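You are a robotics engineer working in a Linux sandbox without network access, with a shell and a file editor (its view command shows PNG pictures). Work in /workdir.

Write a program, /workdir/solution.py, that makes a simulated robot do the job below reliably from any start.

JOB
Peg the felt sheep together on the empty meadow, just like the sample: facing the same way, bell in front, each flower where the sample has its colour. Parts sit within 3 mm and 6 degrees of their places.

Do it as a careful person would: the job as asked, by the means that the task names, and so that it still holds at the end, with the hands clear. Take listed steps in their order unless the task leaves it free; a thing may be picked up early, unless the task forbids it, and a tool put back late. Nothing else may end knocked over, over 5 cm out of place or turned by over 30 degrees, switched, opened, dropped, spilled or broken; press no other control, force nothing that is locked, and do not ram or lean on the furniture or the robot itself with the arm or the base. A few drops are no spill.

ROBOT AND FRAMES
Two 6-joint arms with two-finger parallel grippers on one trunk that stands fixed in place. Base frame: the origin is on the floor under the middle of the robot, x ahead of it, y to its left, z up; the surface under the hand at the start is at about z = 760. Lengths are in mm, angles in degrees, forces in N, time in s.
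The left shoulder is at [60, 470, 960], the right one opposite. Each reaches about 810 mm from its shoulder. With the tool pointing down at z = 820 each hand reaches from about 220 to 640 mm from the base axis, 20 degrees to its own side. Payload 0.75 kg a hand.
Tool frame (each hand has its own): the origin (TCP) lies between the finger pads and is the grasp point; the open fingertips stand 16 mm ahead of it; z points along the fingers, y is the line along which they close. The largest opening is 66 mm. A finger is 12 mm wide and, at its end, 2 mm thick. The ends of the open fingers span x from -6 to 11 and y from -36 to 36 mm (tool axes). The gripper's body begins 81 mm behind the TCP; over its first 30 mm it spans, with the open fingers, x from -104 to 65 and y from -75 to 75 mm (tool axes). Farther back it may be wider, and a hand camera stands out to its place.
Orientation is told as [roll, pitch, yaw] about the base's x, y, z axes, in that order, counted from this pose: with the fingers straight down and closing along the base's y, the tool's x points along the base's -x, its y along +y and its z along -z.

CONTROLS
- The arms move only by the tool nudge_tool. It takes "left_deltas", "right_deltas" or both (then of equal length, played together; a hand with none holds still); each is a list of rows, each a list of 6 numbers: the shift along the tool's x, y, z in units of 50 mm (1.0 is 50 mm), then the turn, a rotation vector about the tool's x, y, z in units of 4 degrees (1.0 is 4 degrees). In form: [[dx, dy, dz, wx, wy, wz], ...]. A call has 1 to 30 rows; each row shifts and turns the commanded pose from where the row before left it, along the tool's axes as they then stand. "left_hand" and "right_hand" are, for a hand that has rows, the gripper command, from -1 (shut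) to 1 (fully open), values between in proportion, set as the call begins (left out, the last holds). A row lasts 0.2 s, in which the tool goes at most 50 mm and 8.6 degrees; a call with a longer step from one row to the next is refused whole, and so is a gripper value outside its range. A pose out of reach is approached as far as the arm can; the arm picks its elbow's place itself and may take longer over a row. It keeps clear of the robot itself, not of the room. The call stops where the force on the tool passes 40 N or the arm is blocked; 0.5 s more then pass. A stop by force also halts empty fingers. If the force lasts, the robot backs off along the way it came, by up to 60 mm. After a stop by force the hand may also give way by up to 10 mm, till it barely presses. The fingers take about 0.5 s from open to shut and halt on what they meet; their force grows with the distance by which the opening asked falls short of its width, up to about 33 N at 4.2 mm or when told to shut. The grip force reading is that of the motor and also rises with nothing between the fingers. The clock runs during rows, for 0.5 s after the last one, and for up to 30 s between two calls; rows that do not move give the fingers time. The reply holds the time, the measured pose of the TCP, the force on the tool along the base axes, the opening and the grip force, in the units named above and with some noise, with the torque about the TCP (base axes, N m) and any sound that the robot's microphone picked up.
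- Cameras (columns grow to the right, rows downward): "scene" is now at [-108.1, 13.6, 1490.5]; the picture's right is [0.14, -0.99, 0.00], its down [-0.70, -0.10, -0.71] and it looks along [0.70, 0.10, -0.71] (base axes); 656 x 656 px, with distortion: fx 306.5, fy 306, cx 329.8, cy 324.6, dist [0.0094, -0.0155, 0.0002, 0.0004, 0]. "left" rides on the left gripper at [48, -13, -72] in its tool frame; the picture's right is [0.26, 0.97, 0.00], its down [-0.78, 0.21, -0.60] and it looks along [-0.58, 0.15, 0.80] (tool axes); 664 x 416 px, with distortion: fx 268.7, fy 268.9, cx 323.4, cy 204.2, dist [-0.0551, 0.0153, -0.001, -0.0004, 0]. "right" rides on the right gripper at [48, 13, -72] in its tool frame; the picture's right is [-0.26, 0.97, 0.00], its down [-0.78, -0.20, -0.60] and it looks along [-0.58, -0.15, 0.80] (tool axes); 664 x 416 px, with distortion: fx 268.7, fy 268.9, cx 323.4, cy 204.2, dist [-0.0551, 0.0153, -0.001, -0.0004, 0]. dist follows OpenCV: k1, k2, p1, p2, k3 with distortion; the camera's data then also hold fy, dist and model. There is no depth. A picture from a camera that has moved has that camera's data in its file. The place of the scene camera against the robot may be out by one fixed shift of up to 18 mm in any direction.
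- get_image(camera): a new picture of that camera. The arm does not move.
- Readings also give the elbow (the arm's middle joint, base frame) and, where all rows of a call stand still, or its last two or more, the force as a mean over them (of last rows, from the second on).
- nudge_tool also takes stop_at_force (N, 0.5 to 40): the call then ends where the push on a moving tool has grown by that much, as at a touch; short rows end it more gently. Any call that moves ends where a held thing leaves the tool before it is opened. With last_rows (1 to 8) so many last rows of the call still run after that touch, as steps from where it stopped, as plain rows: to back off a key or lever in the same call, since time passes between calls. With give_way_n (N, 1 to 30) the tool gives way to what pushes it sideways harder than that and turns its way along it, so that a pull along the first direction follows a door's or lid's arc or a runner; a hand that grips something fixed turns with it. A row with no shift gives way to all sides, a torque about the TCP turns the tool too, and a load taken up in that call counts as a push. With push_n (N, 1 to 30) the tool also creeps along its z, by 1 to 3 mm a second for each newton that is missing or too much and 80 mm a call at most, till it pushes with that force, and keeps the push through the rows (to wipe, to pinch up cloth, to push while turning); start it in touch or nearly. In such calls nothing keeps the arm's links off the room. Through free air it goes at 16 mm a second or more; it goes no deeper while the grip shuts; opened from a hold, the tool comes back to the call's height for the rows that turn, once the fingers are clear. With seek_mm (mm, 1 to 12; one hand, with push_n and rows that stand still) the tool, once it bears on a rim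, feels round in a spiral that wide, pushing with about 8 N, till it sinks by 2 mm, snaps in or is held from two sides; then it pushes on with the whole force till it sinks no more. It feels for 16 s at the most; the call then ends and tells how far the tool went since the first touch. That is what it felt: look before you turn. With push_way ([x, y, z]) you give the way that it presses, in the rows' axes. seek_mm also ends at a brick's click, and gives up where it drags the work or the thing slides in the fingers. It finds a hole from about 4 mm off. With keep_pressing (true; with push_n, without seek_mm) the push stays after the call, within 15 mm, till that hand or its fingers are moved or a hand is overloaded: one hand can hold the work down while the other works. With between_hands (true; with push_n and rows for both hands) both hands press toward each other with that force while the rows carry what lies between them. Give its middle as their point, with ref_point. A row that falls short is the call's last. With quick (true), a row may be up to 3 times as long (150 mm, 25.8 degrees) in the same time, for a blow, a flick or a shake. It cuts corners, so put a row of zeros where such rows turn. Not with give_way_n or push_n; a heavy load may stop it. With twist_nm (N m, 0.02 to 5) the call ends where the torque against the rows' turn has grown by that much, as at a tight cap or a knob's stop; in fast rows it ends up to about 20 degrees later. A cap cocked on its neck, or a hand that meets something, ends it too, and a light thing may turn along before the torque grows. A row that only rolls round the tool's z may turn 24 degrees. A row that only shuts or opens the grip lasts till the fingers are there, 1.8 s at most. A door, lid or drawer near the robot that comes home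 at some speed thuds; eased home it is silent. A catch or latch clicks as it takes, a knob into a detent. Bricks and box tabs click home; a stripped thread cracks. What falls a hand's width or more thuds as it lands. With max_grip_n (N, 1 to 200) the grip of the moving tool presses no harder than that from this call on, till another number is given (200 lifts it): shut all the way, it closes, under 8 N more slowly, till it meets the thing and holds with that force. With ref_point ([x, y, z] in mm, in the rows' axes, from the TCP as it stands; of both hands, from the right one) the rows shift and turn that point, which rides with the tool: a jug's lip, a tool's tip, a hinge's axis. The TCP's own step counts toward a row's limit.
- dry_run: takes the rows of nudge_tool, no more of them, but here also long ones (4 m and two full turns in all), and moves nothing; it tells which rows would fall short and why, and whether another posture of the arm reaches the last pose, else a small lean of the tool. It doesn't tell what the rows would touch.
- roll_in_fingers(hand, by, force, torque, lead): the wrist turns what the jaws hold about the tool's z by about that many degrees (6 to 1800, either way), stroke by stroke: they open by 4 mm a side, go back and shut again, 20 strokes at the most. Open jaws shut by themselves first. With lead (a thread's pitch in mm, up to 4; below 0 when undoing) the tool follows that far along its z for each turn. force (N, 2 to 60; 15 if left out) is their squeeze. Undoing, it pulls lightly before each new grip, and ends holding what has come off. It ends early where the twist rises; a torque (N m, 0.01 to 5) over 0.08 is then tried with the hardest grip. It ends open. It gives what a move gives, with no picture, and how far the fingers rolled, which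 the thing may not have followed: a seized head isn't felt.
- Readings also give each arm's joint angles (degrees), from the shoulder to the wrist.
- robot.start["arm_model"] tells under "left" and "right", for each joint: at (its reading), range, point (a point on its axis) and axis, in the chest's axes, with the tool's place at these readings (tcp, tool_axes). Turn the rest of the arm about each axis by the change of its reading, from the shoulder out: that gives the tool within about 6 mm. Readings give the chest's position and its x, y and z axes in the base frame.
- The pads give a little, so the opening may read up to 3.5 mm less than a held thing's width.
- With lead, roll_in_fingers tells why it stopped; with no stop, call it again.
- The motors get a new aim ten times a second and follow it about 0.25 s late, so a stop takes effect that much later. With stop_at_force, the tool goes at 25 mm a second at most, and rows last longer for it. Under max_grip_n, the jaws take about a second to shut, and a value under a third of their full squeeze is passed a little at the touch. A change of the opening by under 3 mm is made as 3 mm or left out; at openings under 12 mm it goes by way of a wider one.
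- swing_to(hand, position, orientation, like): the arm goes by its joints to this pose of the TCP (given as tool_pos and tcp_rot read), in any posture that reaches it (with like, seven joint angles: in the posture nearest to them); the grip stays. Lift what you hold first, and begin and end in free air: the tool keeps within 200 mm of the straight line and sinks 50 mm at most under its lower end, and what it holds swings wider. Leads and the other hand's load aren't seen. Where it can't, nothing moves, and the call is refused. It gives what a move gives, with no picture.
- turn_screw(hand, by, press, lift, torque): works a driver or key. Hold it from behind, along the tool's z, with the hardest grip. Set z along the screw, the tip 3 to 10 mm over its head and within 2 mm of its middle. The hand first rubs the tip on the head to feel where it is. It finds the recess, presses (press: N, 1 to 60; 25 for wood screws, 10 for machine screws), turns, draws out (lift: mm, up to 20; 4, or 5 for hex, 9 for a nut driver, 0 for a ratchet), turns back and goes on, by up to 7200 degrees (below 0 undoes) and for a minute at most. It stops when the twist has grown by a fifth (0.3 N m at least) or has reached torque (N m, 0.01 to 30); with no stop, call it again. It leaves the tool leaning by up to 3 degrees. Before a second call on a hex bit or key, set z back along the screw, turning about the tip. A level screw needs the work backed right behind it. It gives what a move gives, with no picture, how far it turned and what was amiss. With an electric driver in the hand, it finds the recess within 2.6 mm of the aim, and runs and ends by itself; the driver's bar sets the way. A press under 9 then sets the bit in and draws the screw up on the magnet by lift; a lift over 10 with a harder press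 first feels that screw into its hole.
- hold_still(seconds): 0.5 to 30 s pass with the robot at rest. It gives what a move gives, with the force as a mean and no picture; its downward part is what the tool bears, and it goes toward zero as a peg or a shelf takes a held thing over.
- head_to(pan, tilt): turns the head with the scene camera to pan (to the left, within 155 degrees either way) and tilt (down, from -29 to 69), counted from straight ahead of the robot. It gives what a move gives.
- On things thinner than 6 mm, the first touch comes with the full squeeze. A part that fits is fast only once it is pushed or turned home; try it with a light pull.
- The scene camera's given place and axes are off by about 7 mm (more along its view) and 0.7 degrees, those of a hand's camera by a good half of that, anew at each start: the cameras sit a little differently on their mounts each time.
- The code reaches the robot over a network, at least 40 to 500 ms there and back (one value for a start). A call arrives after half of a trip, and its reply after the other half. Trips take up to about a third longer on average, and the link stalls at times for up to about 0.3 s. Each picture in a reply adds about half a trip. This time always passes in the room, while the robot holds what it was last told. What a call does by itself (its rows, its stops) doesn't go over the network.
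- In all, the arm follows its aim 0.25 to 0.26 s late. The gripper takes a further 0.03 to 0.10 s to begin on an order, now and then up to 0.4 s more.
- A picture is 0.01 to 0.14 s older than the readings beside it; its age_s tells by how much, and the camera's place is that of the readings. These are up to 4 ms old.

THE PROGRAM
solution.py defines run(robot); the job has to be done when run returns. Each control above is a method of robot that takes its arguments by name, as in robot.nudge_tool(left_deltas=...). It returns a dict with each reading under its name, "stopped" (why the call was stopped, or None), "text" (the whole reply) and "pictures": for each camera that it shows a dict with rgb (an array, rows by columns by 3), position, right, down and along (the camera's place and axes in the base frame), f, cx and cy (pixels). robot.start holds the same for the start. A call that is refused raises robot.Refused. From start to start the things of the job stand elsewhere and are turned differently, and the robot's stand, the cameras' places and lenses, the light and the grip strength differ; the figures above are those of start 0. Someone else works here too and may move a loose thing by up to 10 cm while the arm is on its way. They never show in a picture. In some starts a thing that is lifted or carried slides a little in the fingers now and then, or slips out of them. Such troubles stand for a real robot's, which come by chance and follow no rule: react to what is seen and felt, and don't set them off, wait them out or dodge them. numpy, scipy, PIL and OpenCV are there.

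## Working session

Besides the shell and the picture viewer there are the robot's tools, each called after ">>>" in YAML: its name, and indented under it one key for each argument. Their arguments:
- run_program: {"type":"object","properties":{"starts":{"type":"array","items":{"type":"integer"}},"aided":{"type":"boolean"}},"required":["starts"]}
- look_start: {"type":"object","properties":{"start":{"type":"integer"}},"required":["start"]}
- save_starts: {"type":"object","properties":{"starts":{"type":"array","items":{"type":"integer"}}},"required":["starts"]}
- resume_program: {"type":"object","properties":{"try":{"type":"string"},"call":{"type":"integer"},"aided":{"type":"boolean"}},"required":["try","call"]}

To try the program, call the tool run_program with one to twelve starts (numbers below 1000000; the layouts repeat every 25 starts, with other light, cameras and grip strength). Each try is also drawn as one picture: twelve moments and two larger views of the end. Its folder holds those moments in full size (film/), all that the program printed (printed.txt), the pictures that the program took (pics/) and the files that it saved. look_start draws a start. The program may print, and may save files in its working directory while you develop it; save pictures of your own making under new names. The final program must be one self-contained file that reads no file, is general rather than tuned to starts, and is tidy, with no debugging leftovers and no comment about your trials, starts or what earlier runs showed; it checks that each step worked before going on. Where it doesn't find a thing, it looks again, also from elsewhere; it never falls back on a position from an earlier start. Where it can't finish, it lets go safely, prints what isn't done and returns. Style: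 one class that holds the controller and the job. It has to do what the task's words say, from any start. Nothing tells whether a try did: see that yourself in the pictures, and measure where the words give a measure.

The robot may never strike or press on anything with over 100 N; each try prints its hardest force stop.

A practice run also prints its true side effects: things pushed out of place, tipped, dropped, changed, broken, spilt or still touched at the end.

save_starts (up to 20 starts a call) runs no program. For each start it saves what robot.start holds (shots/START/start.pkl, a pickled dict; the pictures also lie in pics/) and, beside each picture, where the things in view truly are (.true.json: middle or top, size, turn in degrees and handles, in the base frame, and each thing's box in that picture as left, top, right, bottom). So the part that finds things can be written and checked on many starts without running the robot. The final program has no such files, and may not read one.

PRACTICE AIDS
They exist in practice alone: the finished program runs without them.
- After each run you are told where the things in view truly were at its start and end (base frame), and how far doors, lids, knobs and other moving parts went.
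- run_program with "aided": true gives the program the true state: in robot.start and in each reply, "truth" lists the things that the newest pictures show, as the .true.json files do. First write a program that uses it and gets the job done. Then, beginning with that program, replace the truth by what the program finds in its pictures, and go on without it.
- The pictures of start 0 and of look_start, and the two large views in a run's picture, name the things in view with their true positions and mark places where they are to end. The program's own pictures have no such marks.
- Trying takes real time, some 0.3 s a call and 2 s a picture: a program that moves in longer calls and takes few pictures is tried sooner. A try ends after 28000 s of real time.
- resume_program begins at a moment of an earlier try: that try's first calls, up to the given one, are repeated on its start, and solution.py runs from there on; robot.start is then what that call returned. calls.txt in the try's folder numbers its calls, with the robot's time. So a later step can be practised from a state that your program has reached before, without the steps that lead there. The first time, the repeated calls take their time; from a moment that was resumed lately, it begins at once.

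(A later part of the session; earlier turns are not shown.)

```bash
cd /workdir && cat src/c_vision.py
```

```text
# ---------------------------------------------------------------- pictures

def given_camera(picture):
    pose = shift(*picture["position"])
    pose[:3, :3] = Rotation.from_matrix(np.c_[picture["right"], picture["down"], picture["along"]]).as_matrix()
    return pose


def make_view(picture, pose):
    """A picture with its camera's pose, colour-balanced on the table's wood."""
    rgb = cv2.GaussianBlur(picture["rgb"].astype(np.float32), (0, 0), 0.6)
    sample = rgb[::4, ::4].reshape(-1, 3)
    red, green, blue = sample.T + 1
    wood = (red > 70) & (red > 1.05 * green) & (red < 1.45 * green) & (green > 1.05 * blue) & (green < 1.5 * blue)
    if wood.sum() > 200:
        bright = sample[wood][green[wood] >= np.percentile(green[wood], 40)]
        rgb *= WOOD_COLOUR / np.median(bright, 0)
    lens = np.array([[picture["f"], 0, picture["cx"]], [0, picture.get("fy", picture["f"]), picture["cy"]], [0, 0, 1]])
    return Record(rgb=rgb, pose=pose, lens=lens, dist=np.array(picture.get("dist", np.zeros(5)), float),
                  size=np.array(rgb.shape[1::-1]), maps={}, fingers=[])


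def to_pixels(view, local):
    """Pixels of points given in the camera's axes; far outside for what the lens cannot see."""
    x, y = np.moveaxis(local[..., :2] / np.maximum(local[..., 2:], 1.0), -1, 0)
    k1, k2, p1, p2, k3 = view.dist
    r2 = np.minimum(x * x + y * y, 2.5)
    gain = 1 + r2 * (k1 + r2 * (k2 + r2 * k3))
    bent = np.stack([x * gain + 2 * p1 * x * y + p2 * (r2 + 2 * x * x),
                     y * gain + 2 * p2 * x * y + p1 * (r2 + 2 * y * y)], -1)
    return bent * view.lens[[0, 1], [0, 1]] + view.lens[:2, 2]


def project(view, points):
    return to_pixels(view, carry(inv(view.pose), points))


def rays(view, pixels):
    flat = cv2.undistortPointsIter(np.asarray(pixels, float).reshape(-1, 1, 2), view.lens, view.dist,
                                   None, None, (3, 20, 1e-6)).reshape(-1, 2)
    ways = np.c_[flat, np.ones(len(flat))] @ view.pose[:3, :3].T
    return ways / norm(ways)[:, None]


def on_level(view, pixels, height):
    """Where the rays through these pixels meet a level plane."""
    ways, eye = rays(view, pixels), view.pose[:3, 3]
    return eye + ways * ((height - eye[2]) / np.minimum(ways[:, 2], -1e-3))[:, None]


def in_picture(view, pixels, margin=0.0):
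    return np.all((pixels >= margin) & (pixels <= view.size - 1 - margin), -1)


def sample(image, pixels):
    pixels = pixels.astype(np.float32)
    return cv2.remap(image, pixels[..., 0], pixels[..., 1], cv2.INTER_LINEAR, borderMode=cv2.BORDER_REPLICATE)


def ramp(value, zero, one):
    return np.clip((value - zero) / (one - zero), 0, 1)


def likeness(view, stuff):
    """How much each pixel looks like this stuff, from 0 to 1."""
    if stuff not in view.maps:
        if stuff.startswith("not "):
            view.maps[stuff] = 1 - likeness(view, stuff[4:])
        else:
            red, green, blue = cv2.split(view.rgb)
            total = red + green + blue + 20
            view.maps[stuff] = LOOKS[stuff](
                Record(light=(total - 20) / 3, warm=(red - blue) / total, rosy=(red - green) / total,
                       lime=(green - blue) / total)).astype(np.float32)
    return view.maps[stuff]


def dark(light, zero, one):
    return ramp(np.log(light + 5), np.log(zero + 5), np.log(one + 5))


def darker_than_around(light, size):
    around = cv2.morphologyEx(light, cv2.MORPH_CLOSE, np.ones((size, size), np.uint8))
    return (light + 4) / (around + 4)


WOOD_COLOUR = np.array([200.0, 160.0, 130.0], np.float32)
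LOOKS = {
    "finger": lambda c: dark(c.light, 150, 45),
    "black": lambda c: dark(c.light, 170, 35) * ramp(np.hypot(c.rosy - 0.04, c.lime - 0.03), 0.16, 0.05),
    "wool": lambda c: ramp(c.light, 50, 130) * ramp(np.abs(c.warm - 0.02), 0.15, 0.04) * ramp(np.abs(c.rosy - 0.02), 0.11, 0.05),
    "white": lambda c: dark(c.light, 50, 150) * ramp(np.hypot(c.rosy - 0.03, c.lime - 0.03), 0.13, 0.04),
    "grass": lambda c: ramp(c.rosy, 0.0, -0.1) * ramp(c.lime, 0.05, 0.12) * ramp(c.light, 30, 60),
    "red": lambda c: ramp(c.rosy, 0.16, 0.3) * ramp(np.abs(c.lime), 0.13, 0.08),
    "gold": lambda c: ramp(c.lime, 0.1, 0.19) * ramp(c.rosy, -0.02, 0.03),
    "peg": lambda c: ramp(c.lime, 0.05, 0.105) * ramp(c.rosy, 0.02, 0.06) * ramp(c.light, 20, 40),
    "skin": lambda c: ramp(c.rosy - 1.5 * c.lime, 0.02, 0.09) * ramp(c.light, 60, 110) * ramp(c.rosy, 0.26, 0.2) * ramp(c.warm, 0.0, 0.04),
    "pit": lambda c: ramp(darker_than_around(c.light, 25), 0.85, 0.35),
    "stem": lambda c: dark(c.light, 130, 35) * ramp(c.rosy, 0.03, -0.04) * ramp(c.lime, 0.0, 0.06),
    "yellow": lambda c: ramp(c.lime, 0.14, 0.26) * ramp(c.rosy, 0.19, 0.13) * ramp(c.rosy, -0.06, -0.02),
    "orange": lambda c: ramp(c.lime, 0.09, 0.14) * ramp(c.rosy, 0.16, 0.23),
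    "pink": lambda c: ramp(c.lime, 0.01, -0.05) * ramp(c.rosy, 0.1, 0.17),
    "blue": lambda c: ramp(c.warm, -0.04, -0.17) * ramp(c.light, 30, 55),
}


# ---------------------------------------------------------------- fitting shapes to pictures

def hit_depths(eye, ways, pose, piece):
    """How far each ray goes before it enters a convex piece; infinite where it misses."""
    eye, ways = carry(inv(pose), eye), ways @ pose[:3, :3]
    depths = np.full(len(ways), np.inf)
    ahead = ways @ (piece.centre - eye)
    near = np.flatnonzero(np.sum((piece.centre - eye) ** 2) - ahead ** 2 < piece.radius ** 2)
    if len(near):
        slope = ways[near] @ piece.planes[:, :3].T
        cross = -(piece.planes[:, :3] @ eye + piece.planes[:, 3]) / np.where(np.abs(slope) < 1e-9, 1e-9, slope)
        enter = np.where(slope < 0, cross, 0.0).max(1)
        leave = np.where(slope >= 0, cross, np.inf).min(1)
        depths[near] = np.where(enter < leave, enter, np.inf)
    return depths


def hidden(eye, points, scene):
    """Which of these points something in the scene hides from the eye."""
    depth = norm(points - eye)
    ways = (points - eye) / depth[:, None]
    result = np.zeros(len(points), bool)
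    for thing in scene:
        for piece in thing.shape:
            if piece.solid:
                result |= hit_depths(eye, ways, thing.pose, piece) < depth - 1.5
    return result


def outline(view, thing, scene, spacing=2.5):
    """Points on the outlines of a thing's pieces which nothing in the scene hides."""
    eye = view.pose[:3, 3]
    found = []
    for index, piece in enumerate(thing.shape):
        points = carry(thing.pose, piece.points)
        local = carry(inv(view.pose), points)
        if piece.stuff is None or local[:, 2].min() < 15:
            continue
        if piece.facing is not None and angle_between(thing.pose[:3, :3] @ piece.facing, eye - points[0]) > 76:
            continue
        pixels = to_pixels(view, local)
        ring = cv2.convexHull(pixels.astype(np.float32), returnPoints=False)[:, 0]
        side = np.roll(pixels[ring], -1, 0) - pixels[ring]
        ends = np.cumsum(norm(side))
        count = int(np.clip(ends[-1] / spacing, 10, 120))
        at = (np.arange(count) + 0.5) * ends[-1] / count
        k = np.searchsorted(ends, at)
        share = ((ends[k] - at) / norm(side)[k])[:, None]
        normals = side[k, ::-1] * [1, -1] / norm(side)[k, None]
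        width = np.ptp(pixels[ring] @ normals.T, axis=0)
        found.append(np.c_[points[ring[k]] * share + points[np.roll(ring, -1)[k]] * (1 - share),
                           normals, width, np.full(count, index)])
    found = np.concatenate(found + [np.zeros((0, 7))])
    pixels = project(view, found[:, :3])
    keep = in_picture(view, pixels, 4) & (found[:, 2] > thing.floor)
    found, pixels = found[keep], pixels[keep]
    points, normals, owner = found[:, :3], found[:, 3:5], found[:, 6].astype(int)
    stuff = np.array([piece.stuff or "" for piece in thing.shape])[owner]
    keep = np.ones(len(points), bool)
    if len(points):
        ways = rays(view, np.r_[pixels - normals, pixels + 2 * normals])
        depth = np.tile(norm(points - eye), 2)
        behind, beyond = np.full(len(points), np.inf), np.full(len(points), "", object)
        for other in scene:
            for index, piece in enumerate(other.shape):
                if piece.solid:
                    hits = hit_depths(eye, ways, other.pose, piece)
                    if other is thing:
                        hits[np.tile(owner == index, 2)] = np.inf
                        hits[np.tile([p.facing is not None and p.on == index for p in thing.shape], 1)[
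                            np.tile(owner, 2)]] = np.inf
                    keep &= ~np.any((hits < depth - 1.5).reshape(2, -1), 0)
                    closer = hits[len(points):] < behind
                    behind[closer], beyond[closer] = hits[len(points):][closer], piece.like
        keep &= beyond != stuff
    return Record(points=points[keep], pixels=pixels[keep], normals=normals[keep], width=found[keep, 5],
                  owner=owner[keep], stuff=stuff[keep])


def find_edges(view, line, search):
    """For each outline point: how far out the picture's edge lies, and how clear it is."""
    steps = np.arange(-search - 4, search + 4.01, 0.5)
    spots = line.pixels[:, None] + steps[None, :, None] * line.normals[:, None]
    alike = np.zeros(spots.shape[:2])
    for stuff in set(line.stuff):
        alike[line.stuff == stuff] = sample(likeness(view, stuff), spots[line.stuff == stuff])
    sums = np.c_[np.zeros(len(alike)), np.cumsum(alike, 1)]
    at = np.arange(8, len(steps) - 8)
    clear = (sums[:, at] - sums[:, at - 5] - sums[:, at + 6] + sums[:, at + 1]) / 5
    best = np.argmax(clear * (1 - 0.4 * (steps[at] / search) ** 2), 1)
    rows = np.arange(len(best))
    colours = sample(view.rgb, spots)[rows[:, None], at[best, None] + np.arange(-5, 6)]
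    inner, outer = colours[:, :2].mean(1), colours[:, -2:].mean(1)
    inside = np.einsum("nkc,nc->nk", colours - outer[:, None], inner - outer) / (
        np.sum((inner - outer) ** 2, 1)[:, None] + 1)
    offset = steps[at[best]] + 0.5 * np.clip(inside, -0.1, 1.1).sum(1) - 2.75
    return offset, ramp(clear[rows, best], 0.08, 0.3) * ramp(norm(inner - outer), 8, 25)


def motion_rows(view, line, frame):
    """How far the outline points move outward in the picture per mm and degree of this frame."""
    local = carry(inv(view.pose), line.points)
    pull = np.c_[line.normals, -np.sum(line.normals * local[:, :2], 1) / local[:, 2]]
    pull = pull * (view.lens[0, 0] / local[:, 2:]) @ view.pose[:3, :3].T @ frame[:3, :3]
    return np.c_[pull, np.radians(np.cross(carry(inv(frame), line.points), pull))]


def fit(views, things, others=(), searches=(8, 4, 2.5, 2), rig=None):
    """Move the things, each within its doubt, till their outlines lie on the pictures' edges.

    A rig moves the views too: it has a doubt for each of its numbers, and gives the views' poses from them.
    Each thing is left with its match (the share of its outline that was found), its count of outline points
    and its spread."""
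    doubts = np.concatenate([thing.doubt for thing in things] + ([rig.doubt] if rig else []))
    begin = [thing.pose for thing in things]
    pivots = [thing.pose @ thing.pivot for thing in things]
    state, own = np.zeros(len(doubts)), 6 * len(things)
    if rig:
        nudged = [rig.poses(0.01 * step) for step in np.eye(len(rig.doubt))]
        levers = [np.array([untwist(inv(pose) @ moved[v]) for moved in nudged]).T / 0.01
                  for v, pose in enumerate(rig.poses(state[own:]))]
    for search in searches:
        rows, notes = [np.zeros((0, len(state)))], [np.zeros((0, 5))]
        for v, view in enumerate(views):
            scene = list(things) + list(others) + list(view.fingers)
            for t, thing in enumerate(things):
                line = outline(view, thing, scene)
                if len(line.points):
                    block = np.zeros((len(line.points), len(state)))
                    block[:, 6 * t:6 * t + 6] = motion_rows(view, line, pivots[t] @ twist(state[6 * t:6 * t + 6]))
                    if rig:
                        block[:, own:] = -motion_rows(view, line, view.pose) @ levers[v]
                    trust = np.array([piece.trust for piece in thing.shape])[line.owner]
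                    rows.append(block)
                    notes.append(np.stack([*find_edges(view, line, search), trust, np.full(len(block), t), line.owner], 1))
        rows = np.concatenate(rows)
        offsets, clear, trust, owners, pieces = np.concatenate(notes).T
        step = np.zeros(len(state))
        for slack in np.geomspace(search, max(search / 4, 0.7), 5):
            weight = clear * trust / (1 + ((offsets - rows @ step) / slack) ** 2 * np.minimum(trust, 1)) ** 2
            normal = rows.T @ (rows * weight[:, None]) + np.diag(doubts ** -2.0)
            step = np.linalg.solve(normal, rows.T @ (weight * offsets) - state / doubts ** 2)
        state += step
        for t, thing in enumerate(things):
            thing.pose = pivots[t] @ twist(state[6 * t:6 * t + 6]) @ inv(pivots[t]) @ begin[t]
        if rig:
            rig.state = state[own:]
            for view, pose in zip(views, rig.poses(rig.state)):
                view.pose = pose
    found = np.minimum(2 * clear, 1) * (np.abs(offsets - rows @ step) * np.sqrt(np.minimum(trust, 1)) < 1.3)
    spread = np.linalg.inv(normal)
    for t, thing in enumerate(things):
        mine = owners == t
        thing.count = int(mine.sum())
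        thing.match = float(found[mine].sum() / max(thing.count, 1))
        thing.found = np.bincount(pieces[mine].astype(int), found[mine], len(thing.shape))
        thing.seen = np.bincount(pieces[mine].astype(int), minlength=len(thing.shape))
        thing.spread = spread[6 * t:6 * t + 6, 6 * t:6 * t + 6]
        thing.moved = state[6 * t:6 * t + 6]


def loose_rig(views, centre, doubt):
    """A rig in which each view but the first may shift, and turn about a centre."""
    begin = [view.pose for view in views]
    return Record(doubt=np.tile(doubt, len(views) - 1), poses=lambda state: begin[:1] + [
        shift(*centre) @ twist(six) @ shift(*-centre) @ pose for six, pose in zip(state.reshape(-1, 6), begin[1:])])


def slide(view, thing, scene, reach):
    """The shift in the picture, up to reach pixels, that best puts a thing's outline on its edges, and its score."""
    line = outline(view, thing, scene)
    if len(line.points) < 8:
        return np.zeros(2), 0.0
    steps = np.arange(-reach, reach + 0.1, 1.0 if reach < 12 else 1.5)
    shifts = np.stack(np.meshgrid(steps, steps), -1).reshape(-1, 2)
    weight = np.sqrt([thing.shape[index].trust for index in line.owner])
    across = line.normals * np.clip(line.width / 3, 0.8, 1.8)[:, None]
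    score = np.zeros(len(shifts))
    for stuff in set(line.stuff):
        mine = line.stuff == stuff
        inner, outer = (sample(likeness(view, stuff), (line.pixels + way * across)[mine] + shifts[:, None])
                        for way in (-1, 1))
        score += (inner - outer) @ weight[mine] / (weight.sum() + 10)
    best = np.argmax(score * (1 - 0.25 * (norm(shifts) / reach) ** 2))
    return shifts[best], score[best]


def search(view, thing, poses, reach, scene=()):
    """Try a thing at these poses, each slid level by up to reach mm; the slid poses with their scores."""
    tried = []
    for pose in poses:
        trial = place(thing.shape, pose, floor=thing.floor)
        middle = (pose @ thing.pivot)[:3, 3]
        pixels = reach * view.lens[0, 0] / norm(middle - view.pose[:3, 3])
        step, score = slide(view, trial, [trial, *scene, *view.fingers], np.clip(pixels, 2, 40))
        moved = on_level(view, project(view, [middle]) + step, middle[2])[0] - middle
        tried.append(Record(pose=shift(*moved) @ pose, score=score))
    return tried


def green_patches(view):
    """Rough poses of the green patches that may be a meadow, the most like an empty one first."""
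    mask = cv2.morphologyEx((likeness(view, "grass") > 0.4).astype(np.uint8), cv2.MORPH_CLOSE, np.ones((3, 3)))
    count, labels = cv2.connectedComponents(mask)
    patches = []
    for label in range(1, count):
        pixels = np.argwhere(labels == label)[:, ::-1]
        if len(pixels) > 40:
            spots = on_level(view, pixels, TABLE + MEADOW_TOP)[:, :2]
            squares, axes = np.linalg.eigh(np.cov(spots.T))
            fill = min(len(pixels) / (cv2.contourArea(cv2.convexHull(pixels)) + 1), 1)
            middle = spots.mean(0)
            if 120 < middle[0] < 900 and abs(middle[1]) < 600:
                patches.append(Record(pose=shift(*middle, TABLE) @ turn("z", heading(axes[:, 1])),
                                      misfit=norm(2 * np.sqrt(np.abs(squares)) - [52, 70]) + 60 * (1 - fill)))
    return sorted(patches, key=lambda patch: patch.misfit)


def unblocked(view):
    """A map of the pixels that the robot does not cover."""
    if "unblocked" not in view.maps:
        grid = np.stack(np.meshgrid(np.arange(4, view.size[0], 8), np.arange(4, view.size[1], 8)), -1)
        ways, eye = rays(view, grid), view.pose[:3, 3]
        free = ~hidden(eye, eye + 900 * ways, view.fingers).reshape(grid.shape[:2])
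        view.maps["unblocked"] = cv2.resize(cv2.erode(free.astype(np.float32), np.ones((3, 3))), tuple(view.size))
    return view.maps["unblocked"]


def sight(view, points):
    """How well a view shows these points: the more, the nearer they are; zero where it does not."""
    pixels = project(view, points)
    free = sample(unblocked(view), pixels.reshape(-1, pixels.shape[-2], 2)).reshape(pixels.shape[:-1])
    return free * in_picture(view, pixels, 3) * np.minimum(300 / norm(points - view.pose[:3, 3]), 2) ** 2


def vote(views, stuff, points):
    """How well the views agree that this stuff is at each of these points."""
    votes, weights = 0.0, 0.15
    for view in views:
        weight = sight(view, points)
        votes = votes + weight * np.sqrt(sample(likeness(view, stuff), project(view, points)))
        weights = weights + weight
    return (votes / weights) ** 2


def spots_of(views, stuff, height, radius, step=2.5):
    """Places on a level where the views agree on a blob of this stuff, the clearest first."""
    grid = np.stack(np.broadcast_arrays(np.arange(140, 880, step)[:, None], np.arange(-450, 450, step), height), -1)
    votes = vote(views, stuff, grid)
    blobs = ndimage.gaussian_filter(votes, 0.65 * radius / step) - ndimage.gaussian_filter(votes, 1.8 * radius / step)
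    peaks = (blobs == ndimage.maximum_filter(blobs, int(2 * radius / step) | 1)) & (blobs > 0.03)
    return grid[peaks][np.argsort(-blobs[peaks])]


def best_views(views, point, scene, count=5):
    """The views that show the place round a point best."""
    points = point + np.r_[np.zeros((1, 3)), ring(18, count=4)]
    worth = [np.mean(sight(view, points) * (1 - 0.9 * hidden(view.pose[:3, 3], points, scene))) for view in views]
    return [views[k] for k in np.argsort(worth)[::-1][:count] if worth[k] > 0.12]


def rate(views, thing, scene):
    """How well a fitted thing explains the pictures, from 0 to 1."""
    contrast = [slide(view, thing, [thing, *scene, *view.fingers], 1)[1] for view in views]
    return float(np.sqrt(thing.match * max(np.mean(contrast), 0)))


def recognise(views, shape, poses, scene, floor=-np.inf, doubt=(5, 5, 1.5, 2, 2, 12), reach=8):
    """The shape fitted from the likeliest of these poses, with its rating."""
    tries = []
    if views:
        tried = [search(view, place(shape, None, floor=floor), poses, reach, scene) for view in views[:3]]
        for trials in sorted(zip(*tried), key=lambda trials: -sum(trial.score for trial in trials))[:3]:
            thing = place(shape, max(trials, key=lambda trial: trial.score).pose, doubt, floor)
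            fit(views, [thing], scene, (7, 4, 2.5, 2))
            thing.rating = rate(views, thing, scene)
            tries.append(thing)
    return max(tries, key=lambda thing: thing.rating, default=Record(rating=0.0))
```

```bash
cd /workdir && cat src/e_motion.py src/f_survey.py
```

```text
# ---------------------------------------------------------------- the robot and its job

GRIP_FRAME = shift(3.1, 0.0, -0.7)
CAMERA_MOUNT = {"left": twist([45.4, -13, -71.5, -31.15, -23.97, 72.42]),
                "right": twist([45.4, 13, -71.5, -25.68, -33.37, 100.78])}
JOINT_SAG = np.array([0.0, -0.8, -0.45, 0.0, 0.0, 0.0])
JOINT_FRICTION = np.array([0.37, 0.8, 0.4, 0.12, 0.12, 0.15])
OFFSET_DOUBT = np.array([2.0, 0.7, 0.7, 2.5, 2.5, 2.5])
LEVEL_DOUBT = (5, 5, 0.01, 0.01, 0.01, 8)
SURVEY_HEIGHT = 940.0
STANCES = [(0, 5, 0, 330, 140), (0, 35, 0, 260, 0), (40, 22, 30, 280, 0), (-40, 22, -30, 280, 0),
           (0, 15, 70, 310, 60), (0, 15, -70, 310, 60)]
SURE, LIKELY, FAINT = 0.43, 0.31, 0.2
RESTS_ON = {"body": ("leg",), "collar": ("body",), "head": ("collar", "body"), "ear": ("head",)}
MOST_LEAN, HOVER = 66.0, 35.0
OPEN_PLAY, RELEASE_PLAY = 11.0, 6.0
HOP, DETOUR = 2.5, 7.0
RUBS = [(2.5, 4.0), (2.5, 4.0), (2.0, 6.0), (3.5, 4.5), (2.5, 7.0), (4.0, 5.5), (1.5, 5.0), (3.0, 6.0)]
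SUNK = -2.2
MOST_TRIES = 10
FINE_JOINTS = [1, 3, 4]
TRAVEL_HEIGHTS = (860.0, 900.0, 945.0, 990.0, 1040.0)
DODGES = np.array([[0, 0, 0, 0, 0, 0], [-8, -1, 0, 0, 0, 0], [0, -9, 16, 0, -7, 0], [-16, -7, 10, 0, -3, 0]], float)
CAMERA_TURNS = np.array([pointing(azimuth, lean, spin) for azimuth in range(0, 360, 15)
                         for lean in (2, 15, 28, 40, 52) for spin in (-80, -40, 0, 40, 80, 180)])


class Trouble(Exception):
    """A step did not work."""


class SheepBuilder:
    """The controller of the two arms and the job that they do."""

    def __init__(self, robot):
        self.robot = robot
        self.arms = {hand: arm_geometry(robot.start, hand) for hand in HANDS}
        self.ground, self.rack = Thing(part=None), Thing(part=None)
        self.stages, self.seats, self.loose, self.fixtures, self.table, self.failures = [], [], [], [], [], []
        self.last_spot = np.array([450.0, 0.0, TABLE])
        self.note(robot.start)
        for hand, arm in self.arms.items():
            arm.offsets, arm.mount, arm.holds = np.zeros(6), CAMERA_MOUNT[hand], None
            arm.sag = JOINT_SAG.copy()
            arm.aim = shift(*forward(arm, arm.joints + arm.sag)[2][:3, 3]) @ pointing(0, 0)

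    # ------------------------------------------------------------ the arms

    def note(self, reply):
        for hand, arm in self.arms.items():
            arm.joints = read_joints(arm, reply, hand)
            arm.opening = reply[hand + "_gripper_width"]
            if getattr(arm, "holds", None):
                arm.holds.pose = self.tool_at(hand) @ arm.holds.in_hand

    def tool_at(self, hand, joints=None):
        """Where the point between the fingers truly is at these readings."""
        arm = self.arms[hand]
        return forward(arm, (arm.joints if joints is None else joints) + arm.offsets)[2] @ GRIP_FRAME

    def joints_for(self, hand, poses):
        arm = self.arms[hand]
        return inverse(arm, poses @ inv(GRIP_FRAME)) - arm.offsets

    def strain(self, hand, poses, slack=0.0):
        """Grows as the arm nears a limit, a singular posture or the robot's base; infinite where it cannot go."""
        joints = self.joints_for(hand, poses)
        low, high = self.arms[hand].range.T
        room = np.minimum(joints - np.maximum(low + 6, [-99, -99, 24, -125, 10, -999]),
                          np.minimum(high - [6, 1.5, 6, 6, 6, 6], [99, 99, 150, 125, 999, 999]) - joints)
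        room = np.concatenate([room, base_gap(poses)[..., None]], -1)
        with np.errstate(invalid="ignore"):
            return np.where(np.all(room > -slack * np.array([1, 0.2, 1, 1, 1, 1, 1]), -1),
                            np.sum(ramp(room, np.array([20, 6, 20, 20, 20, 20, 15]), 0) ** 2, -1), np.inf)

    def limbs(self, hand, joints=None):
        """The gripper and the forearm as things."""
        arm = self.arms[hand]
        joints = arm.joints if joints is None else joints
        return [place(gripper(round(arm.opening * 2) / 2), self.tool_at(hand, joints)),
                place(FOREARM, forward(arm, joints + arm.offsets)[1])]

    def obstacles(self):
        """Points on everything that stands on the table."""
        return np.concatenate([np.zeros((0, 3))] + [cloud(thing) for thing in self.things])

    def other_arm(self, hand):
        held = self.arms[OTHER[hand]].holds
        return np.concatenate([cloud(limb) for limb in self.limbs(OTHER[hand]) + [held] * bool(held)])

    def room(self, hand, joints, points, enough=40.0):
        """How far the arm and what it holds stay from these points, the table and the robot's base."""
        limbs, held = self.limbs(hand, joints), self.arms[hand].holds
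        if held:
            limbs.append(place(held.shape, limbs[0].pose @ held.in_hand))
        return min(base_gap(limbs[0].pose) + 20, *(
            min(clearance(limb.shape, limb.pose, points, enough), lowest(limb.shape, limb.pose) - TABLE) for limb in limbs))

    # ------------------------------------------------------------ moving

    def drive(self, hand, aims, pace=30.0):
        """Aim the joints at one set of angles after another."""
        arm = self.arms[hand]
        rows, aim = [], arm.aim
        for goal in forward(arm, aims)[2]:
            step = difference(goal, aim)
            count = int(max(norm(step[:3]) / pace, norm(step[3:]) / 7.5)) + 1
            for pose in [blend(aim, goal, (k + 1) / count) for k in range(count)]:
                rows.append((untwist(inv(aim) @ pose) / [50, 50, 50, 4, 4, 4]).tolist())
                aim = pose
        for first in range(0, len(rows), 30):
            reply = self.robot.nudge_tool(**{hand + "_deltas": rows[first:first + 30]})
            self.note(reply)
            if reply["stopped"] or "out of reach" in reply["text"]:
                arm.sag = JOINT_SAG.copy()
                arm.aim = forward(arm, arm.joints + arm.sag)[2]
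                raise Trouble(f"the {hand} arm was stopped: {reply['stopped'] or 'out of reach'}")
        arm.aim = aim

    def follow(self, hand, path, pace=30.0, free=True):
        """Lead the joints along a path.

        Each joint is aimed beyond its goal by what its sag and friction hold back, and is then left in the middle
        of its friction. In free air, what a joint falls short by corrects its sag."""
        arm = self.arms[hand]
        path = np.vstack([arm.joints, path])
        aims = list(path[1:] + arm.sag + senses(path) * JOINT_FRICTION)
        self.drive(hand, aims + aims[-1:] * 3 + [path[-1] + arm.sag], pace)
        if free:
            gain = 0.6 if np.ptp(path, axis=0).max() > 3 else np.array([0.8, 0.5, 0.8, 0.3, 0.3, 0.3])
            arm.sag = np.clip(arm.sag + gain * np.clip(path[-1] - arm.joints, -0.8, 0.8), JOINT_SAG - 2, JOINT_SAG + 2)

    def straight(self, hand, goal, pace=6.0, free=True, within=np.inf):
        """Move the tool along a straight line at so many mm a row, again if it does not end within so many mm."""
        if not np.isfinite(self.strain(hand, goal, 4)):
            raise Trouble(f"the {hand} arm cannot reach")
        for _ in range(3):
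            start = self.tool_at(hand)
            step = difference(goal, start)
            count = int(max(norm(step[:3]), 3 * norm(step[3:])) / pace) + 1
            poses = np.array([blend(start, goal, (k + 1) / count) for k in range(count)])
            self.follow(hand, self.joints_for(hand, poses), free=free)
            if norm((self.tool_at(hand) - goal)[:3, 3]) < within:
                break

    def fine_path(self, hand, point, targets):
        """Lead a point of the tool through nearby targets by the shoulder and the wrist alone.

        The other joints stay stuck in their friction, so they add no error."""
        joints, path, steps = self.arms[hand].joints, [], np.eye(6)[FINE_JOINTS]
        for target in targets:
            for _ in range(2):
                here, *moved = carry(self.tool_at(hand, joints + np.r_[np.zeros((1, 6)), 0.01 * steps]), [point])[:, 0]
                joints = joints + np.linalg.solve((moved - here).T / 0.01, target - here) @ steps
            path.append(joints)
        if np.abs(path - self.arms[hand].joints).max() > 12:
            raise Trouble(f"the {hand} arm cannot make a fine move here")

    def edge(self, hand, point, targets, free=True):
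        self.follow(hand, self.fine_path(hand, point, targets), free=free)

    def routes(self, hand, goal):
        """Joint paths to a goal: straight if it is near, else over the work, ever higher and wider."""
        arm = self.arms[hand]

        def chain(*stops):
            return np.vstack([np.linspace(a, b, int(np.max(np.abs(b - a) / [2.2, 2, 3, 5, 5, 7])) + 2)[1:]
                              for a, b in zip(stops, stops[1:]) if np.any(a != b)] or [stops[0]])

        if norm((self.tool_at(hand, goal) - self.tool_at(hand))[:3, 3]) < 90:
            yield chain(arm.joints, goal)
        for dodge, height in itertools.product(DODGES, TRAVEL_HEIGHTS):
            level = np.vstack([arm.joints + dodge, chain(arm.joints + dodge, goal + dodge)])
            reach = self.tool_at(hand, level)[:, :3, 3] - arm.shoulder
            rise = np.arcsin((height - arm.shoulder[2]) / norm(reach)) - np.arcsin(reach[:, 2] / norm(reach))
            high = level - np.outer(np.degrees(np.maximum(rise, 0)), [0, 1, 0, 0, 0, 0])
            yield np.vstack([chain(arm.joints, level[0], high[0])[:-1], high, chain(high[-1], level[-1], goal)])

    def free_route(self, hand, goal, points, margin=22.0):
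        """The first route that keeps the margin, or less near its ends where those have less."""
        ends = [self.arms[hand].joints, goal]
        rooms = [self.room(hand, end, points, margin) - 3 for end in ends]
        for path in self.routes(hand, goal):
            spots = self.tool_at(hand, path)[:, :3, 3]
            needed = np.min([room + 0.1 * norm(spots - self.tool_at(hand, end)[:3, 3])
                             for room, end in zip(rooms, ends)] + [np.full(len(path), margin)], 0)
            if all(self.room(hand, joints, points, margin) >= need for joints, need in zip(path, needed)):
                return path
        return None

    def travel(self, hand, pose):
        """Go to a pose through free air; the other arm makes way if it must and its hand is empty."""
        if not np.isfinite(self.strain(hand, pose, 4)):
            raise Trouble(f"the {hand} arm cannot reach")
        goal, other = self.joints_for(hand, pose), self.other_arm(hand)
        path = self.free_route(hand, goal, np.r_[self.obstacles(), other]) if self.room(hand, goal, other) > 20 else None
        if path is None and not self.arms[OTHER[hand]].holds:
            self.park(OTHER[hand])
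            path = self.free_route(hand, goal, self.obstacles())
        if path is None:
            raise Trouble(f"the {hand} arm has no free way")
        self.follow(hand, path, 45.0)

    def park(self, hand):
        side = 1 if hand == "left" else -1
        goal = self.joints_for(hand, shift(330, 350 * side, 1030) @ pointing(-25 * side, 10))
        if np.abs(goal - self.arms[hand].joints).max() > 4:
            points = np.r_[self.obstacles(), self.other_arm(hand)]
            path = self.free_route(hand, goal, points)
            if path is None:
                path = max(self.routes(hand, goal), key=lambda way: min(self.room(hand, at, points) for at in way[2:]))
            self.follow(hand, path, 45.0)

    def grip(self, hand, opening, **options):
        """Open or shut the fingers with the arm at rest."""
        options[hand + "_hand"] = float(np.clip(2 * opening / FULL_OPEN - 1, -1, 1))
        self.note(self.robot.nudge_tool(**{hand + "_deltas": [[0.0] * 6] * 3}, **options))

    # ------------------------------------------------------------ looking

    def look(self, hand):
        view = make_view(self.robot.get_image(camera=hand)["pictures"][hand], np.eye(4))
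        view.hand, view.joints, view.others = hand, self.arms[hand].joints, self.limbs(OTHER[hand])
        view.own = self.limbs(hand)[0].shape[:4]
        return self.aimed(view)

    def aimed(self, view):
        """Give a view its camera's pose and the fingers that block it, as the arm is now known."""
        tool = self.tool_at(view.hand, view.joints)
        view.pose, view.fingers = tool @ self.arms[view.hand].mount, [place(view.own, tool)] + view.others
        return view

    def viewpoint(self, hand, sights, distance, penalty, seen=()):
        """A pose from which the hand's camera has a clear view of these points, and its cost.

        The penalty rates the direction from the points to the camera; the seen things do not count as in the way."""
        arm, target = self.arms[hand], np.mean(sights, 0)
        poses, costs = [], []
        for angle, farther in itertools.product((14, 32, 48), (1.0, 1.25, 1.55)):
            back = CAMERA_TURNS[:, :3, :3] @ turn("y", -angle)[:3, 2] * -1
            pose = CAMERA_TURNS.copy()
            pose[:, :3, 3] = target + back * distance * farther - pose[:, :3, :3] @ arm.mount[:3, 3]
            effort = np.abs(np.nan_to_num(self.joints_for(hand, pose)) - arm.joints)[:, 3:].sum(1) / 500
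            poses.append(pose)
            costs.append(self.strain(hand, pose) + penalty(back) + 1.5 * (farther - 1) + effort)
        poses, costs = np.concatenate(poses), np.concatenate(costs)
        costs[lowest(gripper(FULL_OPEN), poses) < TABLE + 40] = np.inf
        points, other = self.obstacles(), self.other_arm(hand)
        screens = [thing for thing in self.things if thing not in seen] + self.limbs(OTHER[hand])
        best = (None, np.inf)
        for k in np.argsort(costs)[:400]:
            if costs[k] >= best[1]:
                break
            joints, eye = self.joints_for(hand, poses[k]), carry(poses[k], arm.mount[:3, 3])
            if self.room(hand, joints, other, 30) >= 30 and self.room(hand, joints, points, 20) >= 20:
                cost = costs[k] + 4 * hidden(eye, sights, screens + [place(gripper(FULL_OPEN)[:4], poses[k])]).mean()
                if cost < best[1] and self.free_route(hand, joints, np.r_[points, other]) is not None:
                    best = (poses[k], cost)
        return best

    # ------------------------------------------------------------ taking stock

    def stance(self, hand, target, swing, lean, spin, distance, back):
        """A pose high above the work from which the hand's camera takes in the target and what is round it."""
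        arm, side = self.arms[hand], 1 if hand == "left" else -1
        outward = heading(target - arm.shoulder)
        pose = pointing(outward + swing * side, lean, spin * side)
        pose[:3, 3] = target - [back, 0, 0] - pose[:3, :3] @ (turn("y", -22)[:3, 2] * distance + arm.mount[:3, 3])
        pose[2, 3] += max(0, SURVEY_HEIGHT - lowest(gripper(FULL_OPEN), pose))
        poses = np.array([shift(*turn("z", outward)[:3, 0] * -step) @ pose for step in range(0, 400, 10)])
        return poses[np.argmin(np.maximum(self.strain(hand, poses), 0.9))]

    def overview(self, target, stances):
        views = []
        for hand in HANDS:
            self.park(OTHER[hand])
            for stance in stances:
                with contextlib.suppress(Trouble):
                    self.travel(hand, self.stance(hand, target, *stance))
                    views.append(self.look(hand))
        return views

    def rough_meadows(self):
        """Rough poses of what may be the empty meadow, as the head sees it from one way after another."""
        for pan, tilt in ((0, 45), (25, 50), (-25, 50), (0, 30)):
            for hand in HANDS:
                self.park(hand)
            self.robot.head_to(pan=pan, tilt=tilt)
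            picture = self.robot.get_image(camera="scene")["pictures"]["scene"]
            for patch in green_patches(make_view(picture, given_camera(picture)))[:1]:
                yield patch.pose

    def find_mount(self, hand, views):
        """Where the hand's camera sits, from the fingers in its pictures."""
        rig = Record(doubt=np.array([6, 6, 6, 0.4, 0.4, 0.4]), poses=lambda state: len(views) * [
            shift(*state[:3]) @ CAMERA_MOUNT[hand] @ twist(np.r_[0, 0, 0, state[3:]])])
        for view in views:
            view.pose, view.fingers = CAMERA_MOUNT[hand], []
        fit(views, [place(views[0].own, np.eye(4), [1e-3] * 6)], searches=(40, 25, 12, 6, 3, 2), rig=rig)
        self.arms[hand].mount = views[0].pose

    def calibrate(self, views, things, searches, others=()):
        """Fit these things together with the errors of the joint readings."""
        begin = np.concatenate([self.arms[hand].offsets for hand in HANDS])

        def poses(state):
            for hand, offsets in zip(HANDS, (begin + state).reshape(2, 6)):
                self.arms[hand].offsets = offsets
            return [self.aimed(view).pose for view in views]

        fit(views, things, others, searches, Record(doubt=np.tile(OFFSET_DOUBT, 2), poses=poses))

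    def calibrate_on_meadow(self, views, rough):
        """Calibrate cameras and arms; the meadow's rim is fitted first, then its holes either way round."""
        for hand, arm in self.arms.items():
            arm.offsets = np.zeros(6)
            self.find_mount(hand, [view for view in views if view.hand == hand])
        rim = place(MEADOW[:2], rough, (30, 30, 0.01, 0.01, 0.01, 15))
        self.calibrate(views, [rim], (45, 30, 18, 10, 5))
        tries = [place(MEADOW, rim.pose @ turn("z", angle), LEVEL_DOUBT) for angle in (0, 180)]
        for meadow in tries:
            fit(views, [meadow], searches=(5, 3))
        self.ground.part = max(tries, key=lambda thing: thing.match)
        self.calibrate(views, [self.ground.part], (4, 2.5))
        return self.ground.part.match > 0.7

    def read_sample(self, views):
        """Learn from the sample which colour goes where and which way the sheep faces."""
        spots = [spots_of(views, colour, TABLE + 43, 10)[:3] for colour in COLOURS]
        fits = [(*align(FLOWER_HOLES, [seen[k] for k in order]), [COLOURS[k] for k in order])
                for seen in itertools.product(*spots) for order in itertools.permutations(range(4))]
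        pose, errors, colours = min(fits, key=lambda found: found[1].max(), default=(None, np.array([np.inf]), None))
        if errors.max() > 4:
            return False
        ground = Thing(part=place(MEADOW, pose))
        ways = [sum(sheep_seats(ground, colours, facing), []) for facing in (0, 180)]
        heads = np.array([[carry(seat_pose(seat), KINDS["head"].middle) for seat in seats if seat.kind == "head"]
                          for seats in ways])
        facing = int(np.argmax(vote(views, "black", heads)))
        things = [ground.part] + [stand_in(seat) for seat in ways[facing]]
        points = carry(inv(pose), np.concatenate([cloud(thing)[::5] for thing in things]))
        self.fixtures = [place([piece(points[ConvexHull(points).vertices], None, like="sample")], pose)]
        self.stages = sheep_seats(self.ground, colours, 180 * facing)
        self.seats = sum(self.stages, [])
        return True

    def begin(self):
        """Find the meadow, calibrate the arms on it and read the sample."""
        for rough in self.rough_meadows():
            views = self.overview(carry(rough, [0, 0, MEADOW_TOP]), STANCES)
            if self.calibrate_on_meadow(views, rough):
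                break
        else:
            raise Trouble("the empty meadow is not in sight")
        for offset in ((130, -130, 0), (130, 130, 0), None):
            if self.read_sample(views):
                return views
            if offset:
                views += self.overview(self.ground.part.pose[:3, 3] + offset, STANCES[1:4])
        raise Trouble("the sample is not in sight")

    @property
    def built(self):
        return [seat.part for seat in [self.ground] + self.seats if seat.part]

    @property
    def things(self):
        return self.built + self.loose + self.fixtures + [self.rack.part] * bool(self.rack.part)

    def scene_round(self, point, *but, reach=190):
        return [thing for thing in self.things if thing not in but and norm(thing.pose[:2, 3] - point[:2]) < reach
                + 100 * (thing is self.rack.part)]

    def level_at(self, spot):
        """The height of the table, the rack or the meadow at a spot."""
        for support, top in ((self.rack.part, RACK_TOP), (self.ground.part, MEADOW_TOP)):
            if support and clearance(support.shape, support.pose, [[spot[0], spot[1], TABLE + 7]]) < 0:
                return TABLE + top
        return TABLE

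    def refind_meadow(self, views):
        old = self.ground.part.pose
        shape = merged(self.built, old)
        found = recognise(best_views(views, carry(old, [0, 0, 20]), []), shape, [old], [], doubt=LEVEL_DOUBT, reach=15)
        if found.rating < SURE:
            for spot in [spot for spot in spots_of(views, "grass", TABLE + MEADOW_TOP, 55)[:3]
                         if norm(spot - self.fixtures[0].pose[:3, 3]) > 90]:
                poses = [shift(*spot[:2], TABLE) @ turn("z", yaw) for yaw in range(0, 360, 15)]
                found = max(found, recognise(best_views(views, spot, []), shape, poses, [], doubt=LEVEL_DOUBT, reach=35),
                            key=lambda thing: thing.rating)
        if found.rating > LIKELY:
            move_with(self.built, found.pose)

    def check_seats(self, views):
        """See which of the seats that were worked on hold their part; one that sits badly counts as loose."""
        for seat in sorted(self.seats, key=lambda seat: bool(seat.part)):
            covered = any(other.part and seat.kind in RESTS_ON.get(other.kind, ()) for other in self.seats)
            if seat.tries and seat.base.part and not covered:
                old, seat.part = seat.part, None
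                poses = [old.pose] if old else list(seat_pose(seat) @ symmetries(seat.kind)[:4])
                poses += [shift(z=z) @ pose for z in (5, 10) for pose in poses]
                part = self.recognise_part(views, seat.kind, poses, seat_floor(seat), (3, 3, 3, 4, 4, 4), 4)
                if part.rating > (FAINT if old else LIKELY):
                    distance, angle = seat_error(seat, part.pose)
                    if distance < 3.5 and angle < 9:
                        seat.part = old or part
                    elif part.rating > LIKELY:
                        self.loose.append(part)

    def recognise_part(self, views, kind, poses, floor=-np.inf, doubt=(5, 5, 1.5, 2, 2, 12), reach=8):
        middle = carry(poses[0], KINDS[kind].middle)
        scene = self.scene_round(middle)
        part = recognise(best_views(views, middle, scene), SHAPES[kind], poses, scene, floor, doubt, reach)
        part.kind = kind
        if part.rating and not self.unclaimed(carry(part.pose, KINDS[kind].middle)):
            part.rating = 0.0
        return part

    def unclaimed(self, point):
        return all(clearance(thing.shape, thing.pose, [point]) > 2 for thing in self.things)

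    def wanted(self, kind):
        return (sum(seat.kind == kind and not seat.part for seat in self.seats)
                - sum(part.kind == kind for part in self.loose))

    def find_loose(self, views, kind, fallen):
        """Add the missing parts of a kind that rest in the usual way, or in any way and on anything."""
        info, found = KINDS[kind], []
        racked = kind in RACKED and not fallen
        tilts, doubt = (info.usual + info.fallen, (5, 5, 4, 12, 12, 12)) if fallen else (info.usual, (5, 5, 1.5, 2, 2, 12))
        heights = np.unique([round(carry(resting(kind, [tilt], np.zeros(2), 0, 360)[0], info.middle)[2] / 8) * 8
                             for tilt in tilts])
        for level, height in itertools.product((TABLE, TABLE + RACK_TOP, TABLE + MEADOW_TOP) if fallen else
                                               (TABLE + RACK_FLOOR * racked,), heights):
            spots = [spot for spot in spots_of(views, info.stuff, level + height, info.radius)
                     if self.unclaimed(spot) and (not fallen or self.level_at(spot) == level)]
            for spot in spots[:self.wanted(kind) + 3]:
                if self.wanted(kind) > 0:
                    poses = [pose for pose in resting(kind, tilts, spot, level)
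                             if abs(carry(pose, info.middle)[2] - spot[2]) < 6]
                    part = self.recognise_part(views, kind, poses, TABLE + RACK_TOP + 2 if racked else -np.inf,
                                               doubt, info.radius)
                    (self.loose if part.rating > SURE else found).append(part)
        for part in sorted(found, key=lambda part: -part.rating):
            if self.wanted(kind) > 0 and part.rating > LIKELY and self.unclaimed(carry(part.pose, info.middle)):
                self.loose.append(part)

    def find_rack(self):
        """The rack, from the legs and flowers that stand in it."""
        racked = [part for part in self.loose if part.kind in RACKED and np.isfinite(part.floor)]
        holes = [np.array(RACK_WIDE_HOLES if part.kind == "leg" else RACK_FLOWER_HOLES) for part in racked]
        spots = np.array([part.pose[:3, 3] for part in racked])
        best = []
        for i, j in itertools.combinations(range(len(racked)), 2):
            for pair in itertools.product(holes[i], holes[j]):
                local = carry(inv(align(pair, spots[[i, j]])[0]), spots)[:, :2]
                matches = [(hole, spot) for mine, at, spot in zip(holes, local, spots) for hole in mine if norm(hole - at) < 3]
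                best = max(best, matches, key=len)
        if len(best) > 4 or (len(best) > 2 and not self.rack.part):
            self.rack.part = place(RACK, align(*zip(*best))[0])

    def find_sign(self, views):
        for spot in [spot for spot in spots_of(views, "wool", TABLE + 14, 22) if self.unclaimed(spot)][:3]:
            poses = [shift(*spot[:2], TABLE) @ turn("z", yaw) for yaw in range(0, 180, 15)]
            sign = recognise(best_views(views, spot, self.things), SIGN, poses, self.things, reach=30)
            if sign.rating > LIKELY:
                self.fixtures[1:] = [sign]
                return

    def take_stock(self, views):
        """Find where everything is now, looking again from elsewhere while a part is missing."""
        middle = self.ground.part.pose[:3, 3]
        targets = [self.last_spot, middle + [-170, 0, 0], middle + [0, 200, 0], middle + [0, -200, 0]]
        known, self.loose = self.loose, []
        self.refind_meadow(views)
        self.check_seats(views)
        for old in known:
            part = self.recognise_part(views, old.kind, [old.pose], old.floor, reach=5)
            if part.rating > SURE and self.wanted(old.kind) > 0:
                self.loose.append(part)
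        while True:
            for fallen, kind in itertools.product((False, True), KINDS):
                if self.wanted(kind) > 0:
                    self.find_loose(views, kind, fallen)
                if kind == "leg":
                    self.find_rack()
            if not targets or not any(self.wanted(kind) > 0 for kind in KINDS):
                break
            views = views + self.overview(targets.pop(0), STANCES[1:4])
        if len(self.fixtures) < 2:
            self.find_sign(views)
        self.table += [thing.pose[:2, 3] for thing in self.things]
        return views
```

```bash
cd /workdir && cat src/g_plan.py
```

```text
    # ------------------------------------------------------------ choosing grasps

    def reach_cost(self, hand, poses):
        """What it costs to hold the tool at these poses and a little above them."""
        flat, costs = poses.reshape(-1, 4, 4), np.full(poses.shape[:-2], np.inf).ravel()
        lean = angle_between(flat[:, :3, 2], np.array(DOWN))
        fair = np.flatnonzero(lean < MOST_LEAN)
        fair = fair[lowest(GRIPPER_BODY, flat[fair]) > TABLE + 5]
        costs[fair] = (self.strain(hand, flat[fair]) + 0.5 * self.strain(hand, shift(z=HOVER) @ flat[fair])
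                       + (lean[fair] / 50) ** 2)
        return costs.reshape(poses.shape[:-2])

    def hold_costs(self, hand, land, poses, widths, play=OPEN_PLAY, spare=0.0):
        """What it costs to hold these widths with the tool at these poses, among the things of a relief."""
        costs = self.reach_cost(hand, poses)
        fair = np.isfinite(costs)
        if fair.any():
            costs[fair] += room_cost(land, poses[fair], np.broadcast_to(widths, fair.shape)[fair], play, spare)[0]
        return costs

    def seat_costs(self, hand, land, seat, grasps):
        """What it costs to fill a seat with each of these grasps, for each of the part's symmetries."""
        tools = seat_pose(seat) @ symmetries(seat.kind)[:, None] @ grasps.pose
        keys = tools.reshape(-1, 16) @ np.sqrt(np.arange(2, 18))
        _, first, same = np.unique(keys.round(5), return_index=True, return_inverse=True)
        return self.hold_costs(hand, land, tools.reshape(-1, 4, 4)[first], grasps.width[first % len(grasps.width)],
                               RELEASE_PLAY, seat.depth - seat.peck)[same].reshape(tools.shape[:2])

    def onward_costs(self, seat, things):
        """For each hand, what it costs to fill a seat among these things with each grasp of its part."""
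        land = relief(things)
        return {hand: self.seat_costs(hand, land, seat, GRASPS[seat.kind]).min(0) for hand in HANDS}

    def own_costs(self, kind):
        """What each grasp of a kind costs by itself; one like a grasp that has failed costs more."""
        grasps = GRASPS[kind]
        return grasps.cost + sum(1.5 * ramp(norm((grasps.pose - pose)[:, :3, 1:3].reshape(-1, 6)), 0.6, 0.2)
                                 for failed, pose in self.failures if failed == kind)

    def pick_costs(self, part, also=()):
        """For each hand, what it costs to take a part with each grasp."""
        land, grasps = relief([thing for thing in self.things if thing is not part] + list(also)), GRASPS[part.kind]
        return {hand: self.hold_costs(hand, land, part.pose @ grasps.pose, grasps.width) + self.own_costs(part.kind)
                for hand in HANDS}

    def order_of(self, seats):
        """An order in which the seats filled earlier are least in the way."""
        def cost_as_last(seat):
            costs = self.onward_costs(seat, self.built + [stand_in(other) for other in seats if other is not seat])
            return least(costs, GRASPS[seat.kind].cost) + 0.5 * (seat.kind in COLOURS)

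        seats, order = list(seats), []
        while len(seats) > 1:
            order.insert(0, min(seats, key=cost_as_last))
            seats.remove(order[0])
        return seats + order

    def rests_for(self, part, land):
        """Free places where a part can be put down on its way: poses on the table or the rack, and seats in the rack."""
        kind, rack, rests = part.kind, self.rack.part, []
        if kind not in RACKED:
            table = ConvexHull(self.table).equations
            grid = np.stack(np.meshgrid(np.arange(200, 680, 35), np.arange(-330, 330, 35)), -1).reshape(-1, 2)
            spots = [(*spot, TABLE) for spot in grid[(grid @ table[:, :2].T + table[:, 2]).max(1) < -8]]
            if rack and kind in ("body", "head", "collar"):
                spots += list(carry(rack.pose, [(x, 0, RACK_TOP) for x in (19, 58, 96, 138)]))
            tilts = KINDS[kind].fallen if kind == "tuft" else KINDS[kind].usual
            poses = np.array([shift(*spot) for spot in spots])[:, None] @ resting(kind, tilts, np.zeros(2), 0, 15)
            free = headroom(land, carry(poses, thinned(SHAPES[kind], 12)))[..., MARGINS.index(10)] > -10.5
            rests += [Record(pose=pose, seat=None, cost=2.0 * (kind == "tuft")) for pose in poses[free]]
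        holes = RACK_WIDE_HOLES if kind in ("leg", "ear") else RACK_NARROW_HOLES if kind in COLOURS + ("tuft",) else []
        for hole, yaw in itertools.product(holes if rack else (), range(0, 360, 15)):
            seat = new_seat(kind, self.rack, shift(*hole, RACK_FLOOR + (kind == "ear")) @ turn("z", yaw), 9)
            if all(norm(thing.pose[:2, 3] - seat_pose(seat)[:2, 3]) > 30 for thing in self.loose if thing is not part):
                rests.append(Record(pose=seat_pose(seat), seat=seat, cost=1.0))
        return rests

    def best_rest(self, part, holds, onward, also=()):
        """The best way to put a part down so that it can be taken again for its seat.

        Each hand has its holds, and its costs of filling the seat. Where no rest leads on to the seat, one near the
        robot is best."""
        land = relief([thing for thing in self.things if thing is not part] + list(also))
        rests = self.rests_for(part, land)
        poses = np.array([rest.pose for rest in rests]).reshape(-1, 4, 4)
        onward = {hand: few(GRASPS[part.kind], costs + self.own_costs(part.kind)) for hand, costs in onward.items()}
        nearer = DETOUR + norm(poses[:, :2, 3] - [330, 0]) / 60
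        reach = [np.min([(self.reach_cost(hand, poses[:, None] @ grasps.pose) + grasps.cost).min(1, initial=np.inf)
                         for hand, grasps in ways.items()], 0) for ways in (holds, onward)]
        bounds = reach[0] + np.minimum(reach[1], nearer)

        def costs_at(q, ways):
            return {hand: self.hold_costs(hand, land, poses[q] @ grasps.pose, grasps.width) + grasps.cost
                    for hand, grasps in ways.items()}

        q, cost = cheapest(bounds + [rest.cost for rest in rests],
                           lambda q: least(costs_at(q, holds)) + min(least(costs_at(q, onward)), nearer[q]) - bounds[q])
        if q is None:
            return Record(cost=np.inf)
        return Record(**{**vars(best_way(part, holds, costs_at(q, holds))), "cost": cost + HOP, "rest": rests[q]})

    def detour(self, part, picks, onward, also=()):
        """The best way to take a part and put it down again."""
        return self.best_rest(part, {hand: few(GRASPS[part.kind], costs) for hand, costs in picks.items()}, onward, also)

    def choose_way(self, seat, onward):
        """The part, the hand and the grasp with which to begin filling a seat."""
        picks = {part: self.pick_costs(part) for part in self.loose if part.kind == seat.kind}
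        best = min((best_way(part, dict.fromkeys(HANDS, GRASPS[seat.kind]), {hand: costs[hand] + onward[hand] for hand in HANDS})
                    for part, costs in picks.items()), key=lambda way: way.cost, default=Record(cost=np.inf))
        for part in sorted(picks, key=lambda part: least(picks[part]))[:2]:
            if best.cost > HOP + 1 + least(picks[part]) + least(onward, GRASPS[seat.kind].cost):
                best = min(best, self.detour(part, picks[part], onward), key=lambda way: way.cost)
        return best
```

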